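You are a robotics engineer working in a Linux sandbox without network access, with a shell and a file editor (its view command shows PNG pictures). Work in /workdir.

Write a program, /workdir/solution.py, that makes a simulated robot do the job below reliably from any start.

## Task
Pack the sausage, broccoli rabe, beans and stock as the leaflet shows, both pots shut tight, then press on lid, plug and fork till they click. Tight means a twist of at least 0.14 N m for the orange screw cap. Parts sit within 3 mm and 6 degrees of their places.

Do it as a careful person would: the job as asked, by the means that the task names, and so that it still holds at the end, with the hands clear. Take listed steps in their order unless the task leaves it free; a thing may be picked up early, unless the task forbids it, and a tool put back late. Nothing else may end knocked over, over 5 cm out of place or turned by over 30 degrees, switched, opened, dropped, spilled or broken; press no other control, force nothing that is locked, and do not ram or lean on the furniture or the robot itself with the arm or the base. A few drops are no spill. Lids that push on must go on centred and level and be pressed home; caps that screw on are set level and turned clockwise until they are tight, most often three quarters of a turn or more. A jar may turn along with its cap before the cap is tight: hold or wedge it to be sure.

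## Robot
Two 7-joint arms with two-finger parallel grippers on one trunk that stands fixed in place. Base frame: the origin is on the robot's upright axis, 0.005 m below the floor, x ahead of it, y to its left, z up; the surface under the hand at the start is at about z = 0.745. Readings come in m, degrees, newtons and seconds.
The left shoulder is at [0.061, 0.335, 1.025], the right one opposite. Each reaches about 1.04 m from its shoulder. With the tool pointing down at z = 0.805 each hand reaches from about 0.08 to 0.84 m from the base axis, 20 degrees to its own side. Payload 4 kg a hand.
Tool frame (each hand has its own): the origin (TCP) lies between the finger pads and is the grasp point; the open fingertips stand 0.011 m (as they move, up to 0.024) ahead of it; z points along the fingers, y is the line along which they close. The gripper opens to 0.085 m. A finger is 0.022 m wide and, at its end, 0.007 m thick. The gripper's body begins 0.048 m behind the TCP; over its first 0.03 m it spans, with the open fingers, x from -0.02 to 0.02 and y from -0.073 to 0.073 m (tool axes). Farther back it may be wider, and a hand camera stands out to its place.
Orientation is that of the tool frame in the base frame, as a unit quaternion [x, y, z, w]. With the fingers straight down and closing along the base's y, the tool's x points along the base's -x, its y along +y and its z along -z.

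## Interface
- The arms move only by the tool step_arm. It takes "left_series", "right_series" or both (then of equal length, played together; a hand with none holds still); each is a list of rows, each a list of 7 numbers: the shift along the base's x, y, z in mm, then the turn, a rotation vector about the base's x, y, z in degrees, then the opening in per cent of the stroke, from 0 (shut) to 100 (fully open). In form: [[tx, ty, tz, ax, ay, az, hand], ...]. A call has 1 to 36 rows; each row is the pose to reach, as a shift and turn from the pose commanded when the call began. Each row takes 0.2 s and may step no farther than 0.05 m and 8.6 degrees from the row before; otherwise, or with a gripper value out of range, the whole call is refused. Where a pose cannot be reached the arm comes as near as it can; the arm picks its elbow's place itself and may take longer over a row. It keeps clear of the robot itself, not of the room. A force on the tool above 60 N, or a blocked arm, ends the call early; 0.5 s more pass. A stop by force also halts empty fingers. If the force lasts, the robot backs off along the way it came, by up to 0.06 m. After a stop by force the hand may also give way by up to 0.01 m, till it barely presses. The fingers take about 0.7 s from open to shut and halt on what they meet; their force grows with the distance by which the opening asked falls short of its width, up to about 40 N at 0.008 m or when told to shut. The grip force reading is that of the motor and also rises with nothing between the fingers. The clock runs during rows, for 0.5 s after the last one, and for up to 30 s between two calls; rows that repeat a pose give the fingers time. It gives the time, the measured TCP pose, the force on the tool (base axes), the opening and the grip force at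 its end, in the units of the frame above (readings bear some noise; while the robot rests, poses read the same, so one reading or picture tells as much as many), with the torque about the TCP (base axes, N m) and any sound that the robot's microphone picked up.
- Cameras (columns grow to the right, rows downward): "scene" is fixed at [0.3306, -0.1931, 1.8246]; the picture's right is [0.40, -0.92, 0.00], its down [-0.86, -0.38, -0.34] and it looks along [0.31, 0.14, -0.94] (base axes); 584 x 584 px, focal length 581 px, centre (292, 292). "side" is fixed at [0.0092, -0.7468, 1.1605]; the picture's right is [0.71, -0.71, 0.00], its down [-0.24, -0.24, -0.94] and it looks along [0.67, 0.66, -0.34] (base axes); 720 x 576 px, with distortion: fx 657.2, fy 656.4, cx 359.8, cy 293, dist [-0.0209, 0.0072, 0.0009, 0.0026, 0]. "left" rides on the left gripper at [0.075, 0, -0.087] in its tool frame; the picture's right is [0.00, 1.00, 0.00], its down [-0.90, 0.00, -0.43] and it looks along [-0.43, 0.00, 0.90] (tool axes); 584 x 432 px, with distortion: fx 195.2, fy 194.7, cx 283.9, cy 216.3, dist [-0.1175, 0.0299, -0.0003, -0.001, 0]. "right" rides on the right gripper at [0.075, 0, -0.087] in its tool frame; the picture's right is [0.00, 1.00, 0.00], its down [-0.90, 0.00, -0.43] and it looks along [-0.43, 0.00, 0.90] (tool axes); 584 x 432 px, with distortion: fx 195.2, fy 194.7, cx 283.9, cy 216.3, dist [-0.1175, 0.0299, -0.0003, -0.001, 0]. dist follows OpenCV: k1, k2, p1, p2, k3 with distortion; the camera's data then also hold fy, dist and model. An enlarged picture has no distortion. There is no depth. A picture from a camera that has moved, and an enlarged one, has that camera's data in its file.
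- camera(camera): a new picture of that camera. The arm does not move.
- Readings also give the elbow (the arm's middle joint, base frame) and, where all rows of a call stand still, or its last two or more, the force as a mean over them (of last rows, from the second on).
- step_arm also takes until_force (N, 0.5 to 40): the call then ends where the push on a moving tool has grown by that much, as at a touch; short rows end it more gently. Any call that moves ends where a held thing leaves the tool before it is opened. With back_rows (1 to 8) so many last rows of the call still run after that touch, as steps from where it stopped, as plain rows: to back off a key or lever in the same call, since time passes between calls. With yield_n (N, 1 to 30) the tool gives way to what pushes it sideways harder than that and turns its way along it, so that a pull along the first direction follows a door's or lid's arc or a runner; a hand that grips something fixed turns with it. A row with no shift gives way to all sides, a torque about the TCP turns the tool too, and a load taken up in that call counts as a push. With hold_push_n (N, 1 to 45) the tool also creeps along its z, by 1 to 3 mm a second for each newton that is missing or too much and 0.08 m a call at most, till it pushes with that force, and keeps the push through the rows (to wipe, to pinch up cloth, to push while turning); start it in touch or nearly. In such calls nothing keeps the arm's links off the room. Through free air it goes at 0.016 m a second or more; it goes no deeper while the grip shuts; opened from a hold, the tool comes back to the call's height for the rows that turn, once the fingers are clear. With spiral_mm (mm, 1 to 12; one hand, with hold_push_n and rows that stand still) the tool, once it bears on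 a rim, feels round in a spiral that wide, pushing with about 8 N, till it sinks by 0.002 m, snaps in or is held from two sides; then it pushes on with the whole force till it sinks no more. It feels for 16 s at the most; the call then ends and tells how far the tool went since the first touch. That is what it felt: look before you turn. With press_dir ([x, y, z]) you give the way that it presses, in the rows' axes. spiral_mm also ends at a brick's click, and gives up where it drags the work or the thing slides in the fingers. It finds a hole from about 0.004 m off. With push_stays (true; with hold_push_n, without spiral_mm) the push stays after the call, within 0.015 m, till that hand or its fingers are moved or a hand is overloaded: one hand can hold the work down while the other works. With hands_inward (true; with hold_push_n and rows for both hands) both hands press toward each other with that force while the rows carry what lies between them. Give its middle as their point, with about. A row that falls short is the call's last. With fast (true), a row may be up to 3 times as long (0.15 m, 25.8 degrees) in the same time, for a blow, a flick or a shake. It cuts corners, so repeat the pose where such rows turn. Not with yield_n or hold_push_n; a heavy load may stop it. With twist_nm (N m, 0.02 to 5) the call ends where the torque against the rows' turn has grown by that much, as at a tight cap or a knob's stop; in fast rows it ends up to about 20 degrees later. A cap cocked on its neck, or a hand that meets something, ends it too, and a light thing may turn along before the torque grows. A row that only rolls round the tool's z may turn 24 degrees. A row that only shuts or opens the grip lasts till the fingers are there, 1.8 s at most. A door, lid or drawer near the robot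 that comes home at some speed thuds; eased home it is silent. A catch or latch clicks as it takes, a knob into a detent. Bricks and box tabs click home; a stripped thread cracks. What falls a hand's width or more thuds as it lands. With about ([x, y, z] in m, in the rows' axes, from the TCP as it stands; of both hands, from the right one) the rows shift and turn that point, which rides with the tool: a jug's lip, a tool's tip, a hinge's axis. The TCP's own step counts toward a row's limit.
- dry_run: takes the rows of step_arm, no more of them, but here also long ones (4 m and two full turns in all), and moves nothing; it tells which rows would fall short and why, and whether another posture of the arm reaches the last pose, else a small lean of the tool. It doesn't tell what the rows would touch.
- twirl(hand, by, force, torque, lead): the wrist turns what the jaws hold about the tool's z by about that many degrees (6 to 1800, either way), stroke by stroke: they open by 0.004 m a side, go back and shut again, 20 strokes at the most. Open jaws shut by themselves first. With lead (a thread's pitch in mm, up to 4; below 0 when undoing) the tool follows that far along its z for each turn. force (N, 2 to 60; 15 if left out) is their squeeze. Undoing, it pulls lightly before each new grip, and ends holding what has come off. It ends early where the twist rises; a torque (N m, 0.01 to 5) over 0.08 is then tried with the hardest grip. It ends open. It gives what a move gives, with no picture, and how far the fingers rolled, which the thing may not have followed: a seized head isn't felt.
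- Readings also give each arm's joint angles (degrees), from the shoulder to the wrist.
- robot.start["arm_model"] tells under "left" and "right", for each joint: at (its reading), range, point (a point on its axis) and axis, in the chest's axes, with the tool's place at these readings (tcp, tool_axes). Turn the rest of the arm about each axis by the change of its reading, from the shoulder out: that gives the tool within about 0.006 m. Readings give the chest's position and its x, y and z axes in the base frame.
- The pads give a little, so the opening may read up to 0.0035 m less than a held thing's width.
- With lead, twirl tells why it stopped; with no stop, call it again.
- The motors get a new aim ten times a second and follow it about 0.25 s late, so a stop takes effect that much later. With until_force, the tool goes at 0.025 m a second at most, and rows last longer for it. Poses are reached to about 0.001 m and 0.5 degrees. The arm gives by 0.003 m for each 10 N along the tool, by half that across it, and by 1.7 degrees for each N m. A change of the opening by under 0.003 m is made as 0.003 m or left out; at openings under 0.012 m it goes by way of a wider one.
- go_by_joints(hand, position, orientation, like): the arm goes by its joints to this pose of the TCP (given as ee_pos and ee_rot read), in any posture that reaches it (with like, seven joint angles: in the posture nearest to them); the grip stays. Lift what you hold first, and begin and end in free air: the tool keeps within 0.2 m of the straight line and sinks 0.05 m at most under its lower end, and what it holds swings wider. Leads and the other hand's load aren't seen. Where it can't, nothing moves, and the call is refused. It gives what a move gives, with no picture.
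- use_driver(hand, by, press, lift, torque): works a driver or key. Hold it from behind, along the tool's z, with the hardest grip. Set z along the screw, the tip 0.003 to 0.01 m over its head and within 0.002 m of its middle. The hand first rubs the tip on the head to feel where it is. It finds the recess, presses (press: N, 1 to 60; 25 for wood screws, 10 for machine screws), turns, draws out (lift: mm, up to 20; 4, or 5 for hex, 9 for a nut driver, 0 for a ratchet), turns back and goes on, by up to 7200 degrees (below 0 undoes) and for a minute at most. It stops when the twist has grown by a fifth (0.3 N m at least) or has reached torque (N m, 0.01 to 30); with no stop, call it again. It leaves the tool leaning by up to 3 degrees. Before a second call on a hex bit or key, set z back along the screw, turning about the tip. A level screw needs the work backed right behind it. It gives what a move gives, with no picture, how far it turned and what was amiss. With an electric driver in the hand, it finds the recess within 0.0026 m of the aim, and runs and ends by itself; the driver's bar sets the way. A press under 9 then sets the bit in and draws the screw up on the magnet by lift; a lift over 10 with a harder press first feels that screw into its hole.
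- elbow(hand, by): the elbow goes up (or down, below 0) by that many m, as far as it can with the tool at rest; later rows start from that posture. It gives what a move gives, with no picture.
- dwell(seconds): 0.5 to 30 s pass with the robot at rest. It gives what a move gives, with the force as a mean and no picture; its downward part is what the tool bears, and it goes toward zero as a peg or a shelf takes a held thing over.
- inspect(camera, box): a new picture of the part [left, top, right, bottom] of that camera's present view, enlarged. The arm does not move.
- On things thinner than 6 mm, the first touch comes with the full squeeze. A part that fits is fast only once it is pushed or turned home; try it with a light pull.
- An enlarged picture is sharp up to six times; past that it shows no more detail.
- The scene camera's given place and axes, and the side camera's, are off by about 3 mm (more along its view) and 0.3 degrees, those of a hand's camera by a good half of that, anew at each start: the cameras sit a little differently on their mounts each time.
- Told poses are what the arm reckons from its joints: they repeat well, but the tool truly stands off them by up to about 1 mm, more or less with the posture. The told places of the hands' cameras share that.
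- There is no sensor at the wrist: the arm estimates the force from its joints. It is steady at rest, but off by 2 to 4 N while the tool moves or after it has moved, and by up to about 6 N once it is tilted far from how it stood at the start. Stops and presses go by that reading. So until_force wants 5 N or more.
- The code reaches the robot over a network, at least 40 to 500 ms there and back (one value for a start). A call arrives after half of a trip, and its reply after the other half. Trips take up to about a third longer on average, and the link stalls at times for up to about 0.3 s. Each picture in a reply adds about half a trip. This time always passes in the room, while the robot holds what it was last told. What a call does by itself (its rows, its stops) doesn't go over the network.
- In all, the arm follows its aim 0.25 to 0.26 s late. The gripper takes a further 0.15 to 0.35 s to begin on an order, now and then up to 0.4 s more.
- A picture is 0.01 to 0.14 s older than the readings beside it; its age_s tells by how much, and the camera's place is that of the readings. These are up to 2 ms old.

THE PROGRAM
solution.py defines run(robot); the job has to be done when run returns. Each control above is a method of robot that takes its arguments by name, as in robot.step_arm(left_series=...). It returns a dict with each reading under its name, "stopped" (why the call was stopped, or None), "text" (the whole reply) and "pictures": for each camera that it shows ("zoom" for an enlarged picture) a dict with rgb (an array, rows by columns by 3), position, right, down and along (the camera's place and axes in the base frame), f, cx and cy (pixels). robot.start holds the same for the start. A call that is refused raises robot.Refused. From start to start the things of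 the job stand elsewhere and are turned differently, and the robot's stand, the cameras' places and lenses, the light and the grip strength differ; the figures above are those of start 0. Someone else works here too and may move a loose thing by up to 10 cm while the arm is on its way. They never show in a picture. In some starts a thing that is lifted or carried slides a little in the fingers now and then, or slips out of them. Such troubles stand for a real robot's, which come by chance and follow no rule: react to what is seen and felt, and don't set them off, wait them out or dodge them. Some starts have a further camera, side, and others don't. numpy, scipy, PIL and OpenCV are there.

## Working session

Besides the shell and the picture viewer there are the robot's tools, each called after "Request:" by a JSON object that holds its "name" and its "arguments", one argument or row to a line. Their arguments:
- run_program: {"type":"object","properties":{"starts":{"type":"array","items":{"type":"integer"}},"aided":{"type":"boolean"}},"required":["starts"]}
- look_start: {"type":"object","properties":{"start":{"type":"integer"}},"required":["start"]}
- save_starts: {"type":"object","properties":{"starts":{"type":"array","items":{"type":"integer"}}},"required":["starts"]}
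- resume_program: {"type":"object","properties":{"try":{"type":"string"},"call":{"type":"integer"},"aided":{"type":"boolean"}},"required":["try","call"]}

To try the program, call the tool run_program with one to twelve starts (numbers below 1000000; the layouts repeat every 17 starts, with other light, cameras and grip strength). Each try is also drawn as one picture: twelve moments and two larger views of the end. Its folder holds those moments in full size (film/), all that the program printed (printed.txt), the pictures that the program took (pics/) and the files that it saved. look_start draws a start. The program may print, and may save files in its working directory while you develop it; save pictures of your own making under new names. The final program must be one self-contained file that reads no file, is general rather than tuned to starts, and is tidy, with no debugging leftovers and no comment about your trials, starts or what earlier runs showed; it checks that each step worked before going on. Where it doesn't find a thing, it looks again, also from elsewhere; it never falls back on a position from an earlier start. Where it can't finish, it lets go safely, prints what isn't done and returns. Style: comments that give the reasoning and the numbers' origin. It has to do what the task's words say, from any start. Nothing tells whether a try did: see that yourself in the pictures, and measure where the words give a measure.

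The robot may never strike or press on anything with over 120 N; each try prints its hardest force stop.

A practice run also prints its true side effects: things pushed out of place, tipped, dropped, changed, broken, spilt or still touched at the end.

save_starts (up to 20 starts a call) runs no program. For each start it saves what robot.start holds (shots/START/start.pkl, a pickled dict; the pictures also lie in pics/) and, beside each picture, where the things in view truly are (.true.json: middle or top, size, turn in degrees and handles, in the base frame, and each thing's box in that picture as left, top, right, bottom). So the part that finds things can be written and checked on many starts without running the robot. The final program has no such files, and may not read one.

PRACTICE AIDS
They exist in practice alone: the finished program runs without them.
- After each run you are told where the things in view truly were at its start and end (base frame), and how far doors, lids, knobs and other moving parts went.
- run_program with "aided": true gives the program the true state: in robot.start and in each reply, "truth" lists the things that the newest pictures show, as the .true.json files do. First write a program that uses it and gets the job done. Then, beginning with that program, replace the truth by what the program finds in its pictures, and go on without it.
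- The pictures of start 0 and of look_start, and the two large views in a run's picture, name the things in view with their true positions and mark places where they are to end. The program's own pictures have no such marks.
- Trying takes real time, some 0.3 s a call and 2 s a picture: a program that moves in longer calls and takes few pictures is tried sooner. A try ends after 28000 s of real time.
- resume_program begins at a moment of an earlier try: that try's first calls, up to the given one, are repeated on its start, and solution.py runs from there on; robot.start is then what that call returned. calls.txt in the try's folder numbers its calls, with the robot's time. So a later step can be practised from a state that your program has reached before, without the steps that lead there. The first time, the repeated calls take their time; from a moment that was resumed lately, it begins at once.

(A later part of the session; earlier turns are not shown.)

Request:
{"name": "run_program", "arguments": {
  "starts": [3,2,7],
  "aided": true
}}

```text
start 3: the program ran to its end; ended at 326 s after 126 calls; force stops 0; side effects: none; picture: runs/019_start3/film.png
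truly, at the start (base frame, m): supper box middle [0.607, 0.002, 0.773], turned -94.0 degrees; divider middle [0.419, 0.044, 0.773], turned -9.0 degrees; divider middle [0.459, 0.038, 0.773], turned -9.0 degrees; browned sausage middle [0.405, -0.342, 0.758], turned 127.0 degrees; broccoli rabe bundle middle [0.406, -0.199, 0.763], turned 54.0 degrees; browned sausage middle [0.545, -0.193, 0.77], turned 150.0 degrees; broccoli rabe bundle middle [0.707, -0.29, 0.759], turned -146.0 degrees; browned sausage middle [0.627, -0.255, 0.77], turned -90.0 degrees; broccoli rabe bundle middle [0.485, -0.291, 0.771], turned -90.0 degrees; white bean pot middle [0.35, -0.102, 0.763], turned 7.0 degrees; chicken stock pot middle [0.458, -0.101, 0.767], turned 158.0 degrees; green pot lid middle [0.361, -0.183, 0.753], turned -110.0 degrees; orange screw cap middle [0.391, -0.382, 0.753], turned -115.0 degrees; box lid middle [0.557, 0.281, 0.762], turned 89.0 degrees; vent plug middle [0.38, 0.38, 0.755], turned 131.0 degrees; travel fork middle [0.387, 0.281, 0.752], turned 80.0 degrees
truly, at the end (base frame, m): supper box middle [0.607, 0.002, 0.773], turned -94.0 degrees; divider middle [0.419, 0.044, 0.773], turned -9.0 degrees; divider middle [0.459, 0.038, 0.773], turned -9.0 degrees; browned sausage middle [0.405, -0.342, 0.758], turned 127.0 degrees; broccoli rabe bundle middle [0.406, -0.199, 0.763], turned 54.0 degrees; browned sausage middle [0.545, -0.193, 0.77], turned 150.0 degrees; broccoli rabe bundle middle [0.707, -0.29, 0.759], turned -146.0 degrees; browned sausage middle [0.627, -0.255, 0.77], turned -90.0 degrees; broccoli rabe bundle middle [0.485, -0.291, 0.771], turned -90.0 degrees; white bean pot middle [0.35, -0.102, 0.763], turned 7.0 degrees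; chicken stock pot middle [0.458, -0.101, 0.767], turned 158.0 degrees; green pot lid middle [0.361, -0.183, 0.753], turned -110.0 degrees; orange screw cap middle [0.391, -0.382, 0.753], turned -115.0 degrees; box lid middle [0.557, 0.281, 0.762], turned 89.0 degrees; vent plug middle [0.38, 0.38, 0.755], turned 131.0 degrees; travel fork middle [0.387, 0.281, 0.752], turned 80.0 degrees
Setback: the right arm falls short
Setback: the right arm falls short
Setback: the right arm falls short
Setback: the right arm falls short
Setback: the right arm falls short
Setback: the right arm falls short
Setback: the right arm falls short
Setback: the right arm falls short
Setback: the right arm falls short
Setback: the right arm falls short
Not done: divider, divider, sausage, sausage, sausage, broccoli rabe, broccoli rabe, broccoli rabe, bean pot, stock pot, green lid, orange cap, box lid, plug, fork

start 2: the program ran to its end; ended at 644 s after 138 calls; force stops 0; side effects: none; picture: runs/019_start2/film.png
truly, at the start (base frame, m): supper box middle [0.558, 0.132, 0.769], turned -83.0 degrees; divider middle [0.369, 0.15, 0.769], turned 17.0 degrees; divider middle [0.407, 0.161, 0.769], turned 17.0 degrees; browned sausage middle [0.57, -0.097, 0.766], turned -71.0 degrees; broccoli rabe bundle middle [0.626, -0.215, 0.767], turned 145.0 degrees; browned sausage middle [0.651, -0.059, 0.766], turned 103.0 degrees; broccoli rabe bundle middle [0.407, -0.286, 0.755], turned 139.0 degrees; browned sausage middle [0.755, -0.106, 0.762], turned 31.0 degrees; broccoli rabe bundle middle [0.471, -0.078, 0.755], turned 6.0 degrees; white bean pot middle [0.343, -0.072, 0.759], turned 155.0 degrees; chicken stock pot middle [0.418, 0.008, 0.763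], turned -87.0 degrees; green pot lid middle [0.406, -0.159, 0.749], turned -113.0 degrees; orange screw cap middle [0.433, -0.241, 0.749], turned -65.0 degrees; box lid middle [0.498, 0.385, 0.758], turned 14.0 degrees; vent plug middle [0.321, 0.323, 0.751], turned -130.0 degrees; travel fork middle [0.284, 0.416, 0.748], turned 116.0 degrees
truly, at the end (base frame, m): supper box middle [0.559, 0.132, 0.769], turned -83.0 degrees; divider middle [0.557, 0.146, 0.768], turned 97.0 degrees; divider middle [0.566, 0.079, 0.768], turned 97.0 degrees; browned sausage middle [0.57, -0.097, 0.766], turned -71.0 degrees; broccoli rabe bundle middle [0.626, -0.215, 0.767], turned 145.0 degrees; browned sausage middle [0.651, -0.059, 0.766], turned 103.0 degrees; broccoli rabe bundle middle [0.407, -0.286, 0.755], turned 139.0 degrees; browned sausage middle [0.551, 0.201, 0.758], turned 98.0 degrees; broccoli rabe bundle middle [0.471, -0.078, 0.755], turned 6.0 degrees; white bean pot middle [0.343, -0.072, 0.759], turned 155.0 degrees; chicken stock pot middle [0.418, 0.008, 0.763], turned -87.0 degrees; green pot lid middle [0.406, -0.159, 0.749], turned -113.0 degrees; orange screw cap middle [0.433, -0.241, 0.749], turned -65.0 degrees; box lid middle [0.498, 0.385, 0.758], turned 14.0 degrees; vent plug middle [0.321, 0.323, 0.751], turned -130.0 degrees; travel fork middle [0.284, 0.416, 0.748], turned 116.0 degrees
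Setback: no grip gets the sausage to its place
Setback: no grip gets the sausage to its place
Setback: no grip gets the sausage to its place
Setback: no grip gets the sausage to its place
Setback: no grip gets the sausage to its place
Setback: no grip gets the sausage to its place
Setback: no grip gets the sausage to its place
Setback: no grip gets the sausage to its place
Setback: no grip gets the sausage to its place
Setback: no grip gets the sausage to its place
Setback: no grip gets the sausage to its place
Setback: no grip gets the sausage to its place
Not done: sausage, sausage, broccoli rabe, broccoli rabe, broccoli rabe, bean pot, stock pot, green lid, orange cap, box lid, plug, fork

start 7: the program ran to its end; ended at 816 s after 304 calls; force stops 0; side effects: none; picture: runs/019_start7/film.png
truly, at the start (base frame, m): supper box middle [0.664, 0.083, 0.768], turned -96.0 degrees; divider middle [0.471, 0.076, 0.768], turned 9.0 degrees; divider middle [0.511, 0.082, 0.768], turned 9.0 degrees; browned sausage middle [0.552, -0.162, 0.765], turned 79.0 degrees; broccoli rabe bundle middle [0.657, -0.23, 0.766], turned 72.0 degrees; browned sausage middle [0.64, -0.13, 0.765], turned -163.0 degrees; broccoli rabe bundle middle [0.367, -0.281, 0.754], turned 30.0 degrees; browned sausage middle [0.723, -0.223, 0.765], turned 82.0 degrees; broccoli rabe bundle middle [0.789, -0.261, 0.754], turned 177.0 degrees; white bean pot middle [0.472, -0.07, 0.758], turned 2.0 degrees; chicken stock pot middle [0.391, -0.157, 0.762], turned -109.0 degrees; green pot lid middle [0.472, -0.162, 0.748], turned -96.0 degrees; orange screw cap middle [0.393, -0.324, 0.748], turned -138.0 degrees; box lid middle [0.658, 0.323, 0.757], turned -6.0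 degrees; vent plug middle [0.404, 0.013, 0.75], turned 159.0 degrees; travel fork middle [0.566, 0.466, 0.747], turned 1.0 degrees
truly, at the end (base frame, m): supper box middle [0.667, 0.083, 0.768], turned -96.0 degrees; divider middle [0.669, 0.097, 0.767], turned 84.0 degrees; divider middle [0.662, 0.03, 0.767], turned 84.0 degrees; browned sausage middle [0.674, 0.152, 0.757], turned 84.0 degrees; broccoli rabe bundle middle [0.72, 0.064, 0.758], turned 110.0 degrees; browned sausage middle [0.621, 0.159, 0.757], turned -96.0 degrees; broccoli rabe bundle middle [0.611, 0.07, 0.758], turned 38.0 degrees; browned sausage middle [0.729, 0.147, 0.757], turned 84.0 degrees; broccoli rabe bundle middle [0.665, 0.064, 0.758], turned -129.0 degrees; white bean pot middle [0.472, -0.07, 0.758], turned 2.0 degrees; chicken stock pot middle [0.391, -0.157, 0.762], turned -109.0 degrees; green pot lid middle [0.472, -0.162, 0.748], turned -96.0 degrees; orange screw cap middle [0.393, -0.324, 0.748], turned -138.0 degrees; box lid middle [0.658, 0.323, 0.757], turned -6.0 degrees; vent plug middle [0.404, 0.013, 0.75], turned 159.0 degrees; travel fork middle [0.566, 0.466, 0.747], turned 1.0 degrees
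Setback: the sausage sits off its place
Setback: the broccoli rabe sits off its place
Setback: something is in the way of the fingers at the broccoli rabe
Setback: something is in the way of the fingers at the broccoli rabe
Setback: the broccoli rabe needs another plan
Setback: no grip gets the broccoli rabe to its place
Setback: no grip gets the broccoli rabe to its place
Setback: no grip gets the broccoli rabe to its place
Setback: no grip gets the broccoli rabe to its place
Setback: no grip gets the broccoli rabe to its place
Setback: no grip gets the broccoli rabe to its place
Setback: no grip gets the broccoli rabe to its place
Setback: no grip gets the broccoli rabe to its place
Not done: broccoli rabe, bean pot, stock pot, green lid, orange cap, box lid, plug, fork
```

```bash
cd /workdir && wc -l src/* dev/* && ls runs | tail -8
```

```text
   127 src/10_geometry.py
   208 src/20_parts.py
   222 src/30_arm.py
   124 src/40_view.py
   177 src/50_fit.py
   333 src/60_bench.py
   553 src/70_job.py
    25 dev/collect.py
    64 dev/data.py
    49 dev/hooks.py
     1 dev/last.sh
   130 dev/lib0.py
    56 dev/meas.py
    39 dev/meas2.py
    39 dev/meas3.py
    15 dev/mont.py
    26 dev/near.py
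    33 dev/plan.py
    22 dev/scene.py
    25 dev/spy.py
    18 dev/tab.py
     6 dev/truths.py
    38 dev/tune.py
  2330 total
018_start107
018_start111
018_start112
018_start115
018_start116
019_start2
019_start3
019_start7
```

```bash
cd /workdir && cat src/10_geometry.py src/20_parts.py
```

```text
"""Pack the supper box as its leaflet shows.

Order: dividers, sausages, broccoli rabe, both pots, the pots' lids, then the box lid, plug and
fork. Every part goes the same way: it is found by colour and shape, its outline is fitted in
close pictures of a hand camera, a grip is planned that suits both its spot and its place, it is
measured again in the fingers, set down by feel, and looked at once the fingers are off it.

Units are millimetres, degrees and newtons. A pose is a 4 x 4 matrix.
"""
import contextlib
import copy
import itertools
from dataclasses import dataclass
from functools import cached_property, lru_cache

import cv2
import numpy as np
from scipy.spatial.transform import Rotation


class Setback(Exception):
    """A step did not go as planned; it may be tried again after a fresh look."""


# ------------------------------------------------------------------------------------ geometry

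inv = np.linalg.inv
norm = np.linalg.norm


def shift(x=0.0, y=0.0, z=0.0):
    pose = np.eye(4)
    pose[:3, 3] = x, y, z
    return pose


def turn(x=0.0, y=0.0, z=0.0):
    """The pose that turns by this rotation vector."""
    pose = np.eye(4)
    pose[:3, :3] = cv2.Rodrigues(np.radians(np.array([x, y, z], float)))[0]
    return pose


def apply(pose, points):
    return np.asarray(points, float) @ pose[:3, :3].T + pose[:3, 3]


def moved(pose, by):
    """The pose shifted by by[:3] and turned about its own origin by by[3:], in base axes."""
    out = turn(*by[3:]) @ pose
    out[:3, 3] = pose[:3, 3] + by[:3]
    return out


def between(start, end):
    """The shift and turn that take one pose to another: the inverse of moved."""
    spin = Rotation.from_matrix(end[:3, :3] @ start[:3, :3].T).as_rotvec(degrees=True)
    return np.r_[end[:3, 3] - start[:3, 3], spin]


def apart(one, other):
    """The distance between two poses as seen from above."""
    return norm(one[:2, 3] - other[:2, 3])


def wrap(angle, period=360):
    return (angle + period / 2) % period - period / 2


def heading(vector):
    return np.degrees(np.arctan2(vector[..., 1], vector[..., 0]))


def lean(axis):
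    """The level rotation vector that tips the vertical onto this axis."""
    across = np.array([-axis[1], axis[0], 0.0])
    return across / max(norm(across), 1e-9) * np.degrees(np.arctan2(norm(across), axis[2]))


def tilt(pose):
    return norm(lean(pose[:3, 2]))


def levelled(pose):
    return moved(pose, np.r_[0, 0, 0, -lean(pose[:3, 2])])


def grid(xs, ys, zs):
    return np.array(list(itertools.product(xs, ys, zs)), float)


def rings(*levels, at=(0, 0), count=64):
    """Points round the z axis, one circle for each (radius, height)."""
    angle = np.linspace(0, 2 * np.pi, count, endpoint=False)
    return np.vstack([np.c_[at[0] + radius * np.cos(angle), at[1] + radius * np.sin(angle),
                            np.full(count, height)] for radius, height in levels])


def slab(half_x, half_y, corner, *heights):
    """Points round a rectangle with rounded corners, at each height."""
    circles = rings(*[(corner, height) for height in heights], count=12)
    return np.vstack([circles + [x * (half_x - corner), y * (half_y - corner), 0]
                      for x in (-1, 1) for y in (-1, 1)])


def block(xs, ys, zs, corner=0.0):
    """A solid: middle, half sizes and the radius of its upright edges."""
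    ends = np.array([xs, ys, zs], float)
    return np.r_[ends.mean(1), np.ptp(ends, axis=1) / 2, corner]


def drum(radius, zs, at=(0, 0)):
    return block(at[0] + np.array([-radius, radius]), at[1] + np.array([-radius, radius]), zs,
                 radius)


def distance(points, solids):
    """From each point to the nearest of the solids; below zero inside one."""
    solids = np.asarray(solids)
    corner = solids[:, 6]
    beyond = np.abs(points[:, None] - solids[:, :3]) - solids[:, 3:6]

    def joined(a, b):
        return np.hypot(np.maximum(a, 0), np.maximum(b, 0)) + np.minimum(np.maximum(a, b), 0)

    level = joined(beyond[..., 0] + corner, beyond[..., 1] + corner) - corner
    return joined(level, beyond[..., 2]).min(1)
# --------------------------------------------------------------------------------------- parts

@dataclass(frozen=True)
class Colour:
    """A wedge in the plane of log(red / green) and log(blue / green). Shade and gloss move a
    colour along the ray from grey, so the wedge lies on that ray. Light is log(green) against
    the table's. The figures are read off pictures of the parts."""
    hue: float
    strength: tuple
    light: tuple = (-9, 9)
    spread: float = 0.1
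    gloss: float = 0.0      # how much paler it may be where a lamp is mirrored in it

    def match(self, tones):
        cos, sin = np.cos(np.radians(self.hue)), np.sin(np.radians(self.hue))
        along = tones[..., 0] * cos + tones[..., 1] * sin
        across = np.abs(tones[..., 1] * cos - tones[..., 0] * sin)
        width = 0.05 + self.spread * np.abs(along)
        palest = self.strength[0] - self.gloss * np.clip(tones[..., 2] * 4 - 1.2, 0, 1)
        inside = np.minimum.reduce([along - palest, self.strength[1] - along,
                                    width - across]) / (0.8 * width)
        lit = np.minimum(tones[..., 2] - self.light[0], self.light[1] - tones[..., 2]) / 0.3
        return np.float32(np.clip(0.5 + np.minimum(inside, lit), 0, 1))


BLUE = Colour(146, (0.065, 0.24))
CREAM = Colour(297, (0.02, 0.28), (-0.8, 9))
PAPER = Colour(300, (0.02, 0.17), (-0.5, 9))
WOOD = Colour(305, (0.30, 0.60), (-0.7, 9))
TEAL = Colour(188, (0.22, 1.3), spread=0.25)
BROWN = Colour(322, (0.32, 0.85), (-1.4, 0.2))
LEAF = Colour(253, (0.10, 1.7), (-9, 0.25))
BEIGE = Colour(296, (0.15, 0.45), (-0.7, 9))
YELLOW = Colour(285, (0.30, 1.6), gloss=0.16)
GREEN = Colour(234, (0.30, 1.3))
ORANGE = Colour(307, (0.60, 1.7))
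RED = Colour(352, (0.45, 1.6), spread=0.15)
GREY = Colour(146, (-0.06, 0.06), (-9, -0.1))
DARK = Colour(300, (-1, 1), (-9, -0.1), spread=2)


@dataclass(frozen=True, eq=False)
class Edge:
    """The outline of some convex pieces taken together. The colour lies inside it, or round it
    for a 'window'. A 'mass' serves only to get near. A 'rim' is brighter than what lies outside
    it and a 'line' brighter than both sides; these serve only at the last."""
    colour: Colour
    pieces: list
    sort: str = "body"


@dataclass(frozen=True, eq=False)
class Kind:
    """A sort of thing, with its origin under its middle. All sizes are measured in pictures."""
    name: str
    edges: list
    solids: list
    period: int = 0         # the turn after which it looks the same again; 0 if it is round
    rough: float = 0.2      # how far its outline may stray from the model
    marks: list = None      # edges that tell its two ends apart

    @cached_property
    def points(self):
        return np.vstack([piece for edge in self.edges for piece in edge.pieces])

    @cached_property
    def shell(self):
        """Points all round the solids, no more than some 15 mm apart."""
        points = []
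        for x, y, z, half_x, half_y, half_z, corner in self.solids[:5]:
            loop = cv2.convexHull(np.float32(slab(half_x, half_y, corner, 0)[:, :2]))[:, 0]
            for a, b in zip(loop, np.roll(loop, -1, axis=0)):
                for at in np.linspace(a, b, int(norm(b - a) / 15) + 1, endpoint=False):
                    points += [(x + at[0], y + at[1], z + up * half_z) for up in (-1, 1)]
        return np.array(points)

    @cached_property
    def bounds(self):
        solids = np.array(self.solids)
        return (solids[:, :3] - solids[:, 3:6]).min(0), (solids[:, :3] + solids[:, 3:6]).max(0)

    @property
    def height(self):
        return self.bounds[1][2]


def capsule(radius, half_length):
    levels = [(radius * np.cos(angle), end * (half_length - radius + radius * np.sin(angle)))
              for end in (-1, 1) for angle in np.radians([0, 20, 40, 60, 80])]
    return apply(turn(y=90), rings(*levels, count=24))


# The box's x points to its pot end and its y to the bean side; the lid's axes are the same.
LANES = (-54, 0, 54)
SLOTS = (-14.5, 51.5)
BEAN_RING, STOCK_RING, VENT = (88.8, 40), (88.8, -42), (-70, 45)
FLOOR, RIM, LID_TOP = 4.0, 56.0, 60.7

WALLS = ([block((-126, 126), (y * 85.2, y * 88), (0, RIM)) for y in (-1, 1)]
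         + [block((x * 123.2, x * 126), (-88, 88), (0, RIM)) for x in (-1, 1)])
FITTINGS = ([block((-106, -34), (lane + y * 14.3, lane + y * 16.7), (0, 13))
             for lane in LANES for y in (-1, 1)]
            + [block((-8.5, 46.5), (y * 25.8, y * 28.2), (0, 13)) for y in (-1, 1)]
            + [block((x - 6.5, x + 6.5), (y * 79, y * 86), (0, 49)) for x in SLOTS for y in (-1, 1)]
            + [drum(28.4, (0, 11.3), BEAN_RING), drum(25, (0, 11.3), STOCK_RING)])

BOX = Kind("box",
           [Edge(CREAM, [slab(125.7, 87.7, 4, 5, 55.7)], "mass"),
            Edge(CREAM, [slab(125.7, 87.7, 4, 55.7)], "rim")],
           [block((-126, 126), (-88, 88), (0, FLOOR))] + WALLS + FITTINGS, 360,
           marks=[Edge(CREAM, [rings((28.4, 11.3), at=BEAN_RING),
                               rings((25, 11.3), at=STOCK_RING)], "rim")])
DIVIDER = Kind("divider", [Edge(TEAL, [slab(83.8, 2, 0.8, 0.5, 45.5)])],
               [block((-84, 84), (-2, 2), (0, 46))], 180)
SAUSAGE = Kind("sausage", [Edge(BROWN, [capsule(13.1, 47.8) + [0, 0, 12.5]])],
               [block((-47, 47), (-12, 12), (0, 25), 10)], 180, 0.6)
BUNDLE = Kind("broccoli rabe", [Edge(LEAF, [rings((17.6, 5), (19.3, 13), (18.1, 22))])],
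              [drum(20, (0, 28))], rough=0.9)
# The pots are clear: what shows is their filling, and the bean pot's rim as a faint line.
BEANS = Kind("bean pot",
             [Edge(BEIGE, [rings((24, 0.7), (23.3, 29.1))]), Edge(BEIGE, [rings((25, 36))], "line")],
             [drum(25.5, (0, 36))], rough=0.3)
STOCK = Kind("stock pot", [Edge(YELLOW, [rings((20.2, 28.8))])],
             [drum(21, (0, 30)), drum(17.3, (30, 44))])
POT_LID = Kind("green lid", [Edge(GREEN, [rings((28.4, 0), (28.4, 13.2))])], [drum(28.5, (0, 15))])
CAP = Kind("orange cap", [Edge(ORANGE, [rings((21, 0.6), (21.3, 9), (19.9, 14.8))])],
           [drum(21, (0, 15))])
LID = Kind("box lid",
           [Edge(TEAL, [slab(129.3, 91.3, 2, 0, 10.5)]),
            Edge(TEAL, [slab(118.5, 80.5, 0.1, 12.7)], "window")],
           [block((-130, 130), (-92, 92), (0, 12.7)), block((-40, 40), (-7, 7), (0, 34))]
           + [block((x - 4, x + 4), (y - 2, y + 2), (0, 24)) for x in (-40, 20) for y in (-43, -61)],
           360, marks=[Edge(Colour(175, (0.15, 1.3), spread=0.3), [rings((8.8, 12.7), at=VENT)])])
PLUG = Kind("plug",
            [Edge(RED, [rings((8.9, 6), (8.9, 7.5)), rings((6.9, 8), (6.9, 17.1), (5, 20))])],
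            [drum(9, (0, 20))])
FORK = Kind("fork",
            [Edge(GREY, [grid((-69.8, 24), (-6.7, 6.7), (1.5, 11)),
                         grid((23.9, 69.7), (-10.7, 10.7), (5.5, 7.5))])],
            [block((-70, 22), (-7, 7), (0, 13)), block((22, 70), (-11, 11), (0, 8))], 360, 0.3)
# The rack is known by the two dividers that stand in it, 40 mm apart and 5 mm up.
IN_RACK = (shift(0, -20, 5), shift(0, 20, 5))
RACK = Kind("rack", [Edge(TEAL, [apply(slot, DIVIDER.points) for slot in IN_RACK])],
            [block((-52, 52), (-32, 32), (0, 18))], 180)
# The leaflet leans back by 30 degrees; its origin is at its foot, and steps stand in for it.
LEAFLET = Kind("leaflet",
               [Edge(PAPER, [apply(shift(z=3) @ turn(y=30), grid([0], (-210, 210), (0, 300)))])],
               [block((z * 0.577, 170), (-210, 210), (0, z + 20)) for z in range(0, 260, 20)],
               360, 2.0)
BOARD = Kind("board", [Edge(WOOD, [slab(105, 100, 3, 0, 12)])],
             [block((-105, 105), (-101, 101), (0, 12))], 180, 0.5)
RING = Kind("wooden ring", [Edge(WOOD, [rings((16, 0), (16, 10))])], [drum(16, (0, 12))])


@dataclass(frozen=True)
class Hold:
    """How a kind of part is held."""
    tip: float              # height of the fingertips over the part's foot
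    width: float            # what the jaws read on it
    squeeze: float          # the opening asked for; food dents from 7 N, and 2 mm short gives 6
    free: float             # the least opening that lets it go
    shifts: tuple = (0,)    # where along the part the fingers may take it, the best first
    pitch: float = 45       # how far the hand may lean when it puts the part in its place
    drops: tuple = (0,)     # from how high it may be let go, where the fingers lack room


HOLDS = {
    DIVIDER: Hold(26, 3, 0, 12, (0, -25, 25)),
    SAUSAGE: Hold(7, 24, 22, 29, (0, -12, 12, -24, 24), drops=(0, 3, 5, 7, 10, 14)),
    BUNDLE: Hold(15, 38, 35, 42, drops=(0, 2, 4, 7)),
    BEANS: Hold(24, 50, 46, 55, pitch=30),
    STOCK: Hold(33, 34, 29, 41, pitch=30),
    POT_LID: Hold(3, 57, 52, 61, pitch=30),
    CAP: Hold(3, 41.5, 35, 46, pitch=20),
    LID: Hold(15.5, 13, 0, 22),
    PLUG: Hold(9.5, 13, 0, 20),
    FORK: Hold(2.5, 13, 0, 20, (-20,)),     # there the fingers come down between the clips
    BOX: Hold(38, 2, 0, 12, (18,)),         # by a long wall, between the dividers
}


@dataclass(frozen=True, eq=False)
class Place:
    """Where a part ends, in the box's axes."""
    kind: Kind
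    pose: np.ndarray
    proud: float = 3.0      # how much higher it may stand once it has entered its seat
    push: float = 0.0       # the first push on a part that clicks home


# The leaflet's steps in their order. Within a step the order is free.
STEPS = [
    [Place(DIVIDER, shift(x, 0, FLOOR) @ turn(z=90), 2.0) for x in SLOTS],
    [Place(SAUSAGE, shift(-70, lane, FLOOR)) for lane in LANES],
    [Place(BUNDLE, shift(18.6, lane, FLOOR)) for lane in LANES],
    [Place(BEANS, shift(*BEAN_RING, FLOOR)), Place(STOCK, shift(*STOCK_RING, FLOOR))],
    [Place(POT_LID, shift(*BEAN_RING, 30), 4.5, 18), Place(CAP, shift(*STOCK_RING, 37.5), 6.5)],
    [Place(LID, shift(z=LID_TOP - 12.7), 4.5, 30)],
    [Place(PLUG, shift(*VENT, LID_TOP - 3.5), 2.5, 20)],
    [Place(FORK, shift(10, -52, LID_TOP), 6.0, 22)],
]
PLACES = [place for step in STEPS for place in step]

HOVER = 60.0        # the hand looks at a part, and comes down on it, from this far above
CAP_START = 40.0    # the cap's first turn, in the jaws; there is no room for them to go round
STRAY = 45.0        # how far the box may end from where it stood; the task allows 50
NEAR_ENOUGH = 0.7   # share of the allowed offset; the rest is for the error in measuring it
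TIGHT = 0.16        # N m; the task asks for 0.14
```

```bash
cd /workdir && cat src/30_arm.py src/40_view.py
```

```text
# ---------------------------------------------------------------------------------------- arms

DOWN = turn(x=180)          # fingers straight down, camera toward +x
STROKE = 85.0
PAD_HALF = 11.0             # half a finger's width
PAD_THICK = 7.5
WRIST = 309.6               # from the wrist's centre to the TCP, by the arm model
SPAN = (252.0, 729.0)       # shoulder to wrist with the elbow just inside its range of 2..145
TWIST_LIMIT = 160.0         # the last joint stops at 175
BEND_LIMIT = 108.0          # the wrist bends to 117
UPPER_ARM, FOREARM = 420.8, 314.3


def tip_ahead(gap):
    """How far the fingertips stand ahead of the TCP: they swing on 57.5 mm links, from 11 mm
    when open to 24 mm when shut."""
    return np.sqrt(57.5 ** 2 - (gap / 2 - 5.7) ** 2) - 33.0


def hand_pieces(gap):
    """The corners of the gripper's convex pieces in the tool frame, as its camera shows them:
    a pad, its narrower back, and the knuckle that flares out from 38 mm above the tip."""
    tip, inner = tip_ahead(gap), gap / 2
    finger = [grid((-PAD_HALF, PAD_HALF), (inner, inner + PAD_THICK), (tip, tip - 37.5)),
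              grid((-7.5, 7.5), (inner + PAD_THICK, inner + 13.3), (tip - 6.5, tip - 38)),
              np.vstack([grid((-13.5, 13.5), (inner + 2, inner + 13.3), [tip - 38]),
                         grid((-13.5, 13.5), (inner + 2, inner + 31.5), [tip - 48])]),
              np.vstack([grid((-20, 20), (inner + 2, inner + 31.5), [tip - 48]),
                         grid((-20, 20), (5, max(63, inner + 31.5)), [-80])])]
    return finger + [piece * [1, -1, 1] for piece in finger] + [
        grid((-20, 20), (-40, 40), (-48, -80))]


@lru_cache(maxsize=None)
def hand_points(gap):
    """Points on the hand for clearance checks: close enough on the fingers that no rib of the
    box fits between two of them, sparser on the palm, the wrist and the camera."""
    points = []
    for piece in hand_pieces(gap):
        for a, b in itertools.combinations(range(8), 2):
            if a ^ b in (1, 2, 4):
                low = min(piece[a, 2], piece[b, 2]) > tip_ahead(gap) - 49
                count = int(norm(piece[a] - piece[b]) / (3.5 if low else 12)) + 2
                points.append(np.linspace(piece[a], piece[b], count))
    camera = grid((-23, 0, 23), (-23, 0, 23), (2, -26))
    points += [rings((40, -78), (48, -130), (48, -190), (48, -250), count=10),
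               apply(shift(75, 0, -87) @ turn(y=-25.5), camera)]
    return np.unique(np.vstack(points).round(2), axis=0)


class Arm:
    """One arm. It keeps the commanded pose, because rows count from that and not from the
    measured one."""

    def __init__(self, robot, side):
        self.robot, self.side = robot, side
        self.reading = robot.start
        self.aim, self.opening = self.pose, min(self.gap, STROKE)
        self.clicks = 0
        self.outward = outward = 1 if side == "left" else -1
        self.shoulder = np.array([60.0, 330.0 * outward, 1024.7])
        # Beside the trunk the arm hides nothing of the table from the scene camera.
        self.home = shift(250, 650 * outward, 1000) @ turn(z=60 * outward) @ DOWN

    def read(self, name):
        return np.array(self.reading[f"{self.side}_{name}"], float)

    @property
    def pose(self):
        pose = shift(*self.read("ee_pos") * 1000)
        pose[:3, :3] = Rotation.from_quat(self.read("ee_rot")).as_matrix()
        return pose

    @property
    def gap(self):
        return float(self.read("finger_gap")) * 1000

    @property
    def force(self):
        return self.read("wrist_force")

    def twist(self, poses):
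        """The tool's turn against the line from the shoulder: near enough the last joint's."""
        yaw = np.arctan2(poses[..., 1, 0] + poses[..., 0, 1], poses[..., 0, 0] - poses[..., 1, 1])
        return wrap(np.degrees(yaw) - heading(poses[..., :3, 3] - self.shoulder))

    def polar(self, pose):
        """Azimuth, radius and height about the shoulder, then the tool's lean and twist."""
        offset = pose[:2, 3] - self.shoulder[:2]
        tipped = lean(apply(turn(z=-heading(offset)), -pose[:3, 2]))
        return np.r_[heading(offset), norm(offset), pose[2, 3], tipped[:2], self.twist(pose)]

    def from_polar(self, azimuth, radius, height, lean_x, lean_y, twist):
        return (shift(*self.shoulder[:2]) @ turn(z=azimuth) @ shift(radius, 0, height)
                @ turn(lean_x, lean_y) @ turn(z=twist) @ DOWN)

    def wrist(self, poses):
        return poses[..., :3, 3] - WRIST * poses[..., :3, 2] - self.shoulder

    def reaches(self, poses, rise=0.0, spare=0.0):
        """Whether each pose, and the one that much above it, can be had with the elbow up."""
        wrist = self.wrist(poses)
        spans = norm([wrist, wrist + [0, 0, rise]], axis=-1)
        span = np.clip(spans[0], *SPAN)[..., None]
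        along = wrist / span
        up = np.array([0, 0, 1.0]) - along[..., 2:] * along
        cos = (FOREARM ** 2 + span ** 2 - UPPER_ARM ** 2) / (2 * FOREARM * span)
        forearm = cos * along - np.sqrt(1 - cos ** 2) * up / norm(up, axis=-1, keepdims=True)
        return (((spans > SPAN[0] + spare) & (spans < SPAN[1] - spare)).all(0)
                & ((forearm * poses[..., :3, 2]).sum(-1) > np.cos(np.radians(BEND_LIMIT)))
                & (np.abs(self.twist(poses)) < TWIST_LIMIT - spare))

    def within_reach(self, pose):
        """The pose, drawn level toward the shoulder or away from it as far as the arm needs."""
        wrist = self.wrist(pose)
        span = np.clip(norm(wrist), SPAN[0] + 2, SPAN[1] - 2)
        level = np.sqrt(span ** 2 - wrist[2] ** 2)
        return shift(*wrist[:2] * (level / norm(wrist[:2]) - 1)) @ pose

    def note(self, reply):
        self.reading = reply
        sounds = [line for line in reply["text"].splitlines() if line.startswith("heard")]
        self.clicks += any("snap" in line or "click" in line for line in sounds)
        short = bool(reply["stopped"]) or "out of reach" in reply["text"]
        if short:
            self.aim = self.pose
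        return not short

    def follow(self, poses, **guards):
        """Goes through the poses, one row each. False if it was stopped on the way."""
        for first in range(0, len(poses), 24):      # keeps a call's turn under half a circle
            some = poses[first:first + 24]
            rows = [[*map(float, between(self.aim, pose)), float(self.opening / STROKE * 100)]
                    for pose in some]
            reply = self.robot.step_arm(**{f"{self.side}_series": rows}, **guards)
            self.aim = some[-1]
            if not self.note(reply):
                return False
        return True

    def line(self, goal, step=15.0, rest=1, **guards):
        """Goes straight to the goal and rests there for some rows, as the arm follows late."""
        way = between(self.aim, goal)
        count = int(max(norm(way[:3]) / step, norm(way[3:]) / 7)) + 1
        poses = [moved(self.aim, way * (row + 1) / count) for row in range(count)]
        return self.follow(poses + [goal] * rest, **guards)

    def route(self, goal, height, inward=0.0):
        """Poses up to the height, round the shoulder and down to the goal, bowed inward by that
        much. Going by azimuth and twist keeps the last joint off its stop; starting and ending
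        softly keeps open pots calm."""
        start, end = self.polar(self.aim), self.polar(goal)
        if abs(start[5]) > 140 and start[5] * self.outward * self.read("joint angles")[6] > 0:
            start[5] -= 360 * np.sign(start[5])     # the joint is wound the other way round
        corners = np.array([start, start, end, end])
        corners[1:3, 2] = np.maximum(corners[1:3, 2], height)
        poses = []
        for a, b, bow in zip(corners, corners[1:], (0, inward, 0)):
            way = b - a
            length = norm([np.radians(way[0]) * max(a[1], b[1]), abs(way[1]) + np.pi * bow, way[2]])
            angle = abs(way[0] + way[5]) + norm(way[3:5]) + abs(way[0]) * np.radians(
                max(norm(a[3:5]), norm(b[3:5])))
            if length > 0.5 or angle > 0.2:
                speed = np.convolve(np.ones(int(max(length / 40, angle / 6.5)) + 1), np.ones(3))
                for share in np.cumsum(speed) / speed.sum():
                    polar = a + way * share
                    polar[1] -= bow * np.sin(np.pi * share)
                    poses.append(self.within_reach(self.from_polar(*polar)))
        return poses + [goal] * 2

    def lower(self, goal, slow):
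        """Straight down to the goal or to a touch, the last stretch at 7 mm a second so that the
        touch is gentle. 6 N is just above what the force reading strays by."""
        near = shift(z=slow) @ goal
        count = max(int((self.aim[2, 3] - near[2, 3]) / 5), 0)
        poses = [moved(self.aim, between(self.aim, near) * (row + 1) / count)
                 for row in range(count)]
        heights = np.arange(0, min(slow, self.aim[2, 3] - goal[2, 3]), 1.4)[::-1]
        return self.follow(poses + [shift(z=z) @ goal for z in heights] + [goal], until_force=6.0)

    def rise(self, by):
        return self.line(self.within_reach(shift(z=by) @ self.aim))

    def loaded(self, force):
        """The aim that makes the tool, now just touching, push down with about that force.
        The arm gives by 1 mm for each newton at 870 mm from the shoulder and less nearer in. It
        also gives outward; aiming a third as far inward keeps the box from sliding."""
        azimuth, radius = self.polar(self.aim)[:2]
        depth = force * radius / 870
        return shift(*apply(turn(z=azimuth), [-0.33 * depth, 0, -depth])) @ self.aim

    def push(self, force):
        """Pushes what the jaws hold down, then eases off where it has got to."""
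        start = self.aim
        self.line(self.loaded(force), step=4)
        self.line(shift(z=min(self.pose[2, 3] - start[2, 3], 0)) @ start, step=8)

    def press(self, force):
        """One push, too short for the arm to take itself for blocked, and back to a bare touch."""
        start, way = self.aim, between(self.aim, self.loaded(force))
        shares = (0.15, 0.35, 0.55, 0.8, 1, 1, 0.6, 0.3, 0.1, 0)
        if not self.follow([moved(start, way * share) for share in shares]):
            self.line(start)

    def jaws(self, gap):
        """Sets the opening and waits for the fingers, which may begin up to 0.75 s late."""
        if abs(gap - self.opening) < 0.1:
            return
        self.opening = gap
        self.follow([self.aim] * 3)
        for _ in range(4):
            before = self.gap
            if abs(before - gap) < 1:
                break
            self.follow([self.aim])
            if abs(self.gap - before) < 0.4:
                break

    def raise_elbow(self):
        """Turning the tool lets the elbow sink sideways; the reach checks assume it is up."""
        if abs(self.read("joint angles")[2]) > 20:
            self.note(self.robot.elbow(hand=self.side, by=0.3))
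# ------------------------------------------------------------------------------------- cameras

def camera_pose(picture):
    pose = shift(*np.array(picture["position"], float) * 1000)
    pose[:3, :3] = np.array([picture["right"], picture["down"], picture["along"]], float).T
    return pose


def project(picture, pose, points):
    """Where points fall in a picture; those behind the lens land far outside it."""
    x, y, depth = apply(inv(pose), points).T
    x, y = x / np.maximum(depth, 1e-3), y / np.maximum(depth, 1e-3)
    if picture.get("dist") is not None:
        k1, k2, p1, p2, k3 = picture["dist"]
        r2 = np.minimum(x * x + y * y, 9.0)
        radial = 1 + r2 * (k1 + r2 * (k2 + r2 * k3))
        x, y = (x * radial + 2 * p1 * x * y + p2 * (r2 + 2 * x * x),
                y * radial + 2 * p2 * x * y + p1 * (r2 + 2 * y * y))
    pixels = np.c_[x * picture["f"] + picture["cx"],
                   y * picture.get("fy", picture["f"]) + picture["cy"]]
    return np.clip(pixels - 0.5, -2e4, 2e4)


def sample(image, pixels):
    return cv2.remap(image, np.float32(pixels), None, cv2.INTER_LINEAR,
                     borderMode=cv2.BORDER_REPLICATE)


class View:
    """A picture with the place of its camera."""

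    def __init__(self, camera, picture, pose, covers):
        self.camera, self.picture = camera, picture
        self.screens = []       # (pose, solids) that may stand between the camera and a part
        self.place(pose)
        self.rgb = cv2.GaussianBlur(np.asarray(picture["rgb"], np.float32), (0, 0), 0.8)
        self.size = np.array(self.rgb.shape[1::-1])
        self.covered = cv2.dilate(self.paint(covers), np.ones((5, 5), np.uint8))

    def place(self, pose):
        self.pose, self.eye = pose, pose[:3, 3]

    def pixels(self, points):
        return project(self.picture, self.pose, points)

    def colours(self, points):
        """The picture at a sheet of points."""
        return sample(self.rgb, self.pixels(points.reshape(-1, 3)).reshape(*points.shape[:2], 2))

    def tones(self, colours):
        red, green, blue = np.moveaxis(np.log(colours + 8), -1, 0)     # 8 tames grain in the dark
        return np.stack([red - green, blue - green, green], -1) - self.camera.cast

    def paint(self, pieces):
        """A mask of the convex pieces."""
        mask = np.zeros(self.rgb.shape[:2], np.uint8)
        for piece in pieces:
            cv2.fillConvexPoly(mask, cv2.convexHull(np.int32(self.pixels(piece).round())), 1)
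        return mask

    def under(self, mask, pixels):
        column, row = np.clip(pixels.round(), 0, self.size - 1).astype(int).T
        return mask[row, column] > 0

    def shows(self, pixels):
        inside = ((pixels > 2) & (pixels < self.size - 3)).all(1)
        return inside & ~self.under(self.covered, pixels)

    def screened(self, points):
        rays = (self.eye - points) / norm(self.eye - points, axis=1, keepdims=True)
        steps = (points[:, None] + np.arange(4, 75, 4)[:, None] * rays[:, None]).reshape(-1, 3)
        hidden = np.zeros(len(steps), bool)
        for pose, solids in self.screens:
            hidden |= distance(apply(inv(pose), steps), solids) < 1
        return hidden.reshape(len(points), -1).any(1)

    def cover(self, kind, pose):
        """Leaves a thing out of all that is sought in this picture from now on."""
        mask = self.paint([apply(pose, piece) for piece in kind.edges[0].pieces])
        self.covered |= cv2.dilate(mask, np.ones((3, 3), np.uint8))


class Camera:
    """The scene camera, or the one on an arm's hand."""

    def __init__(self, robot, name, arm=None):
        self.robot, self.name, self.arm = robot, name, arm
        self.lens = robot.start["pictures"][name]
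        self.mount = inv(self.carrier) @ camera_pose(self.lens)
        self.stood = self.carrier       # the carrier's pose at the last picture
        self.error = np.eye(4)          # takes the told place to the true one, in carrier axes
        self.cast = np.array([0.07, -0.06, 4.75])       # the room's light is warm

    @property
    def carrier(self):
        return self.arm.pose if self.arm else np.eye(4)

    def look(self, points=None, margin=0.0):
        """A new picture; with points, one enlarged round them."""
        if points is None:
            picture = self.robot.camera(camera=self.name)["pictures"][self.name]
        else:
            pose = self.carrier @ self.mount
            size = np.array(np.shape(self.lens["rgb"])[1::-1])
            pixels = np.clip(project(self.lens, pose, points), 0, size)
            border = 2 * margin * self.lens["f"] / norm(points.mean(0) - pose[:3, 3])
            share = np.clip(((np.ptp(pixels, axis=0) + border) / size).max(), 1 / 6, 1)
            corner = np.clip((pixels.min(0) + pixels.max(0) - share * size) / 2,
                             0, (1 - share) * size)
            box = [int(edge) for edge in (*corner, *(corner + share * size))]
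            picture = self.robot.inspect(camera=self.name, box=box)["pictures"]["zoom"]
        # The picture is newer than the last reading, so it tells better where the hand rests.
        self.stood = camera_pose(picture) @ inv(self.mount)
        covers = hand_pieces(self.arm.gap) if self.arm else []
        return View(self, picture, self.stood @ self.error @ self.mount,
                    [apply(self.stood, piece) for piece in covers])

    def balance(self, view):
        """Takes this camera's colour cast and brightness from the blue table top."""
        for spread in (0.09, 0.06, 0.04):
            off = view.tones(view.rgb[view.covered == 0]) - [-0.12, 0.08, 0]
            table = (norm(off[:, :2], axis=1) < spread) & (np.abs(off[:, 2]) < 0.7)
            if table.sum() > 1000:
                self.cast = self.cast + np.median(off[table], axis=0)
```

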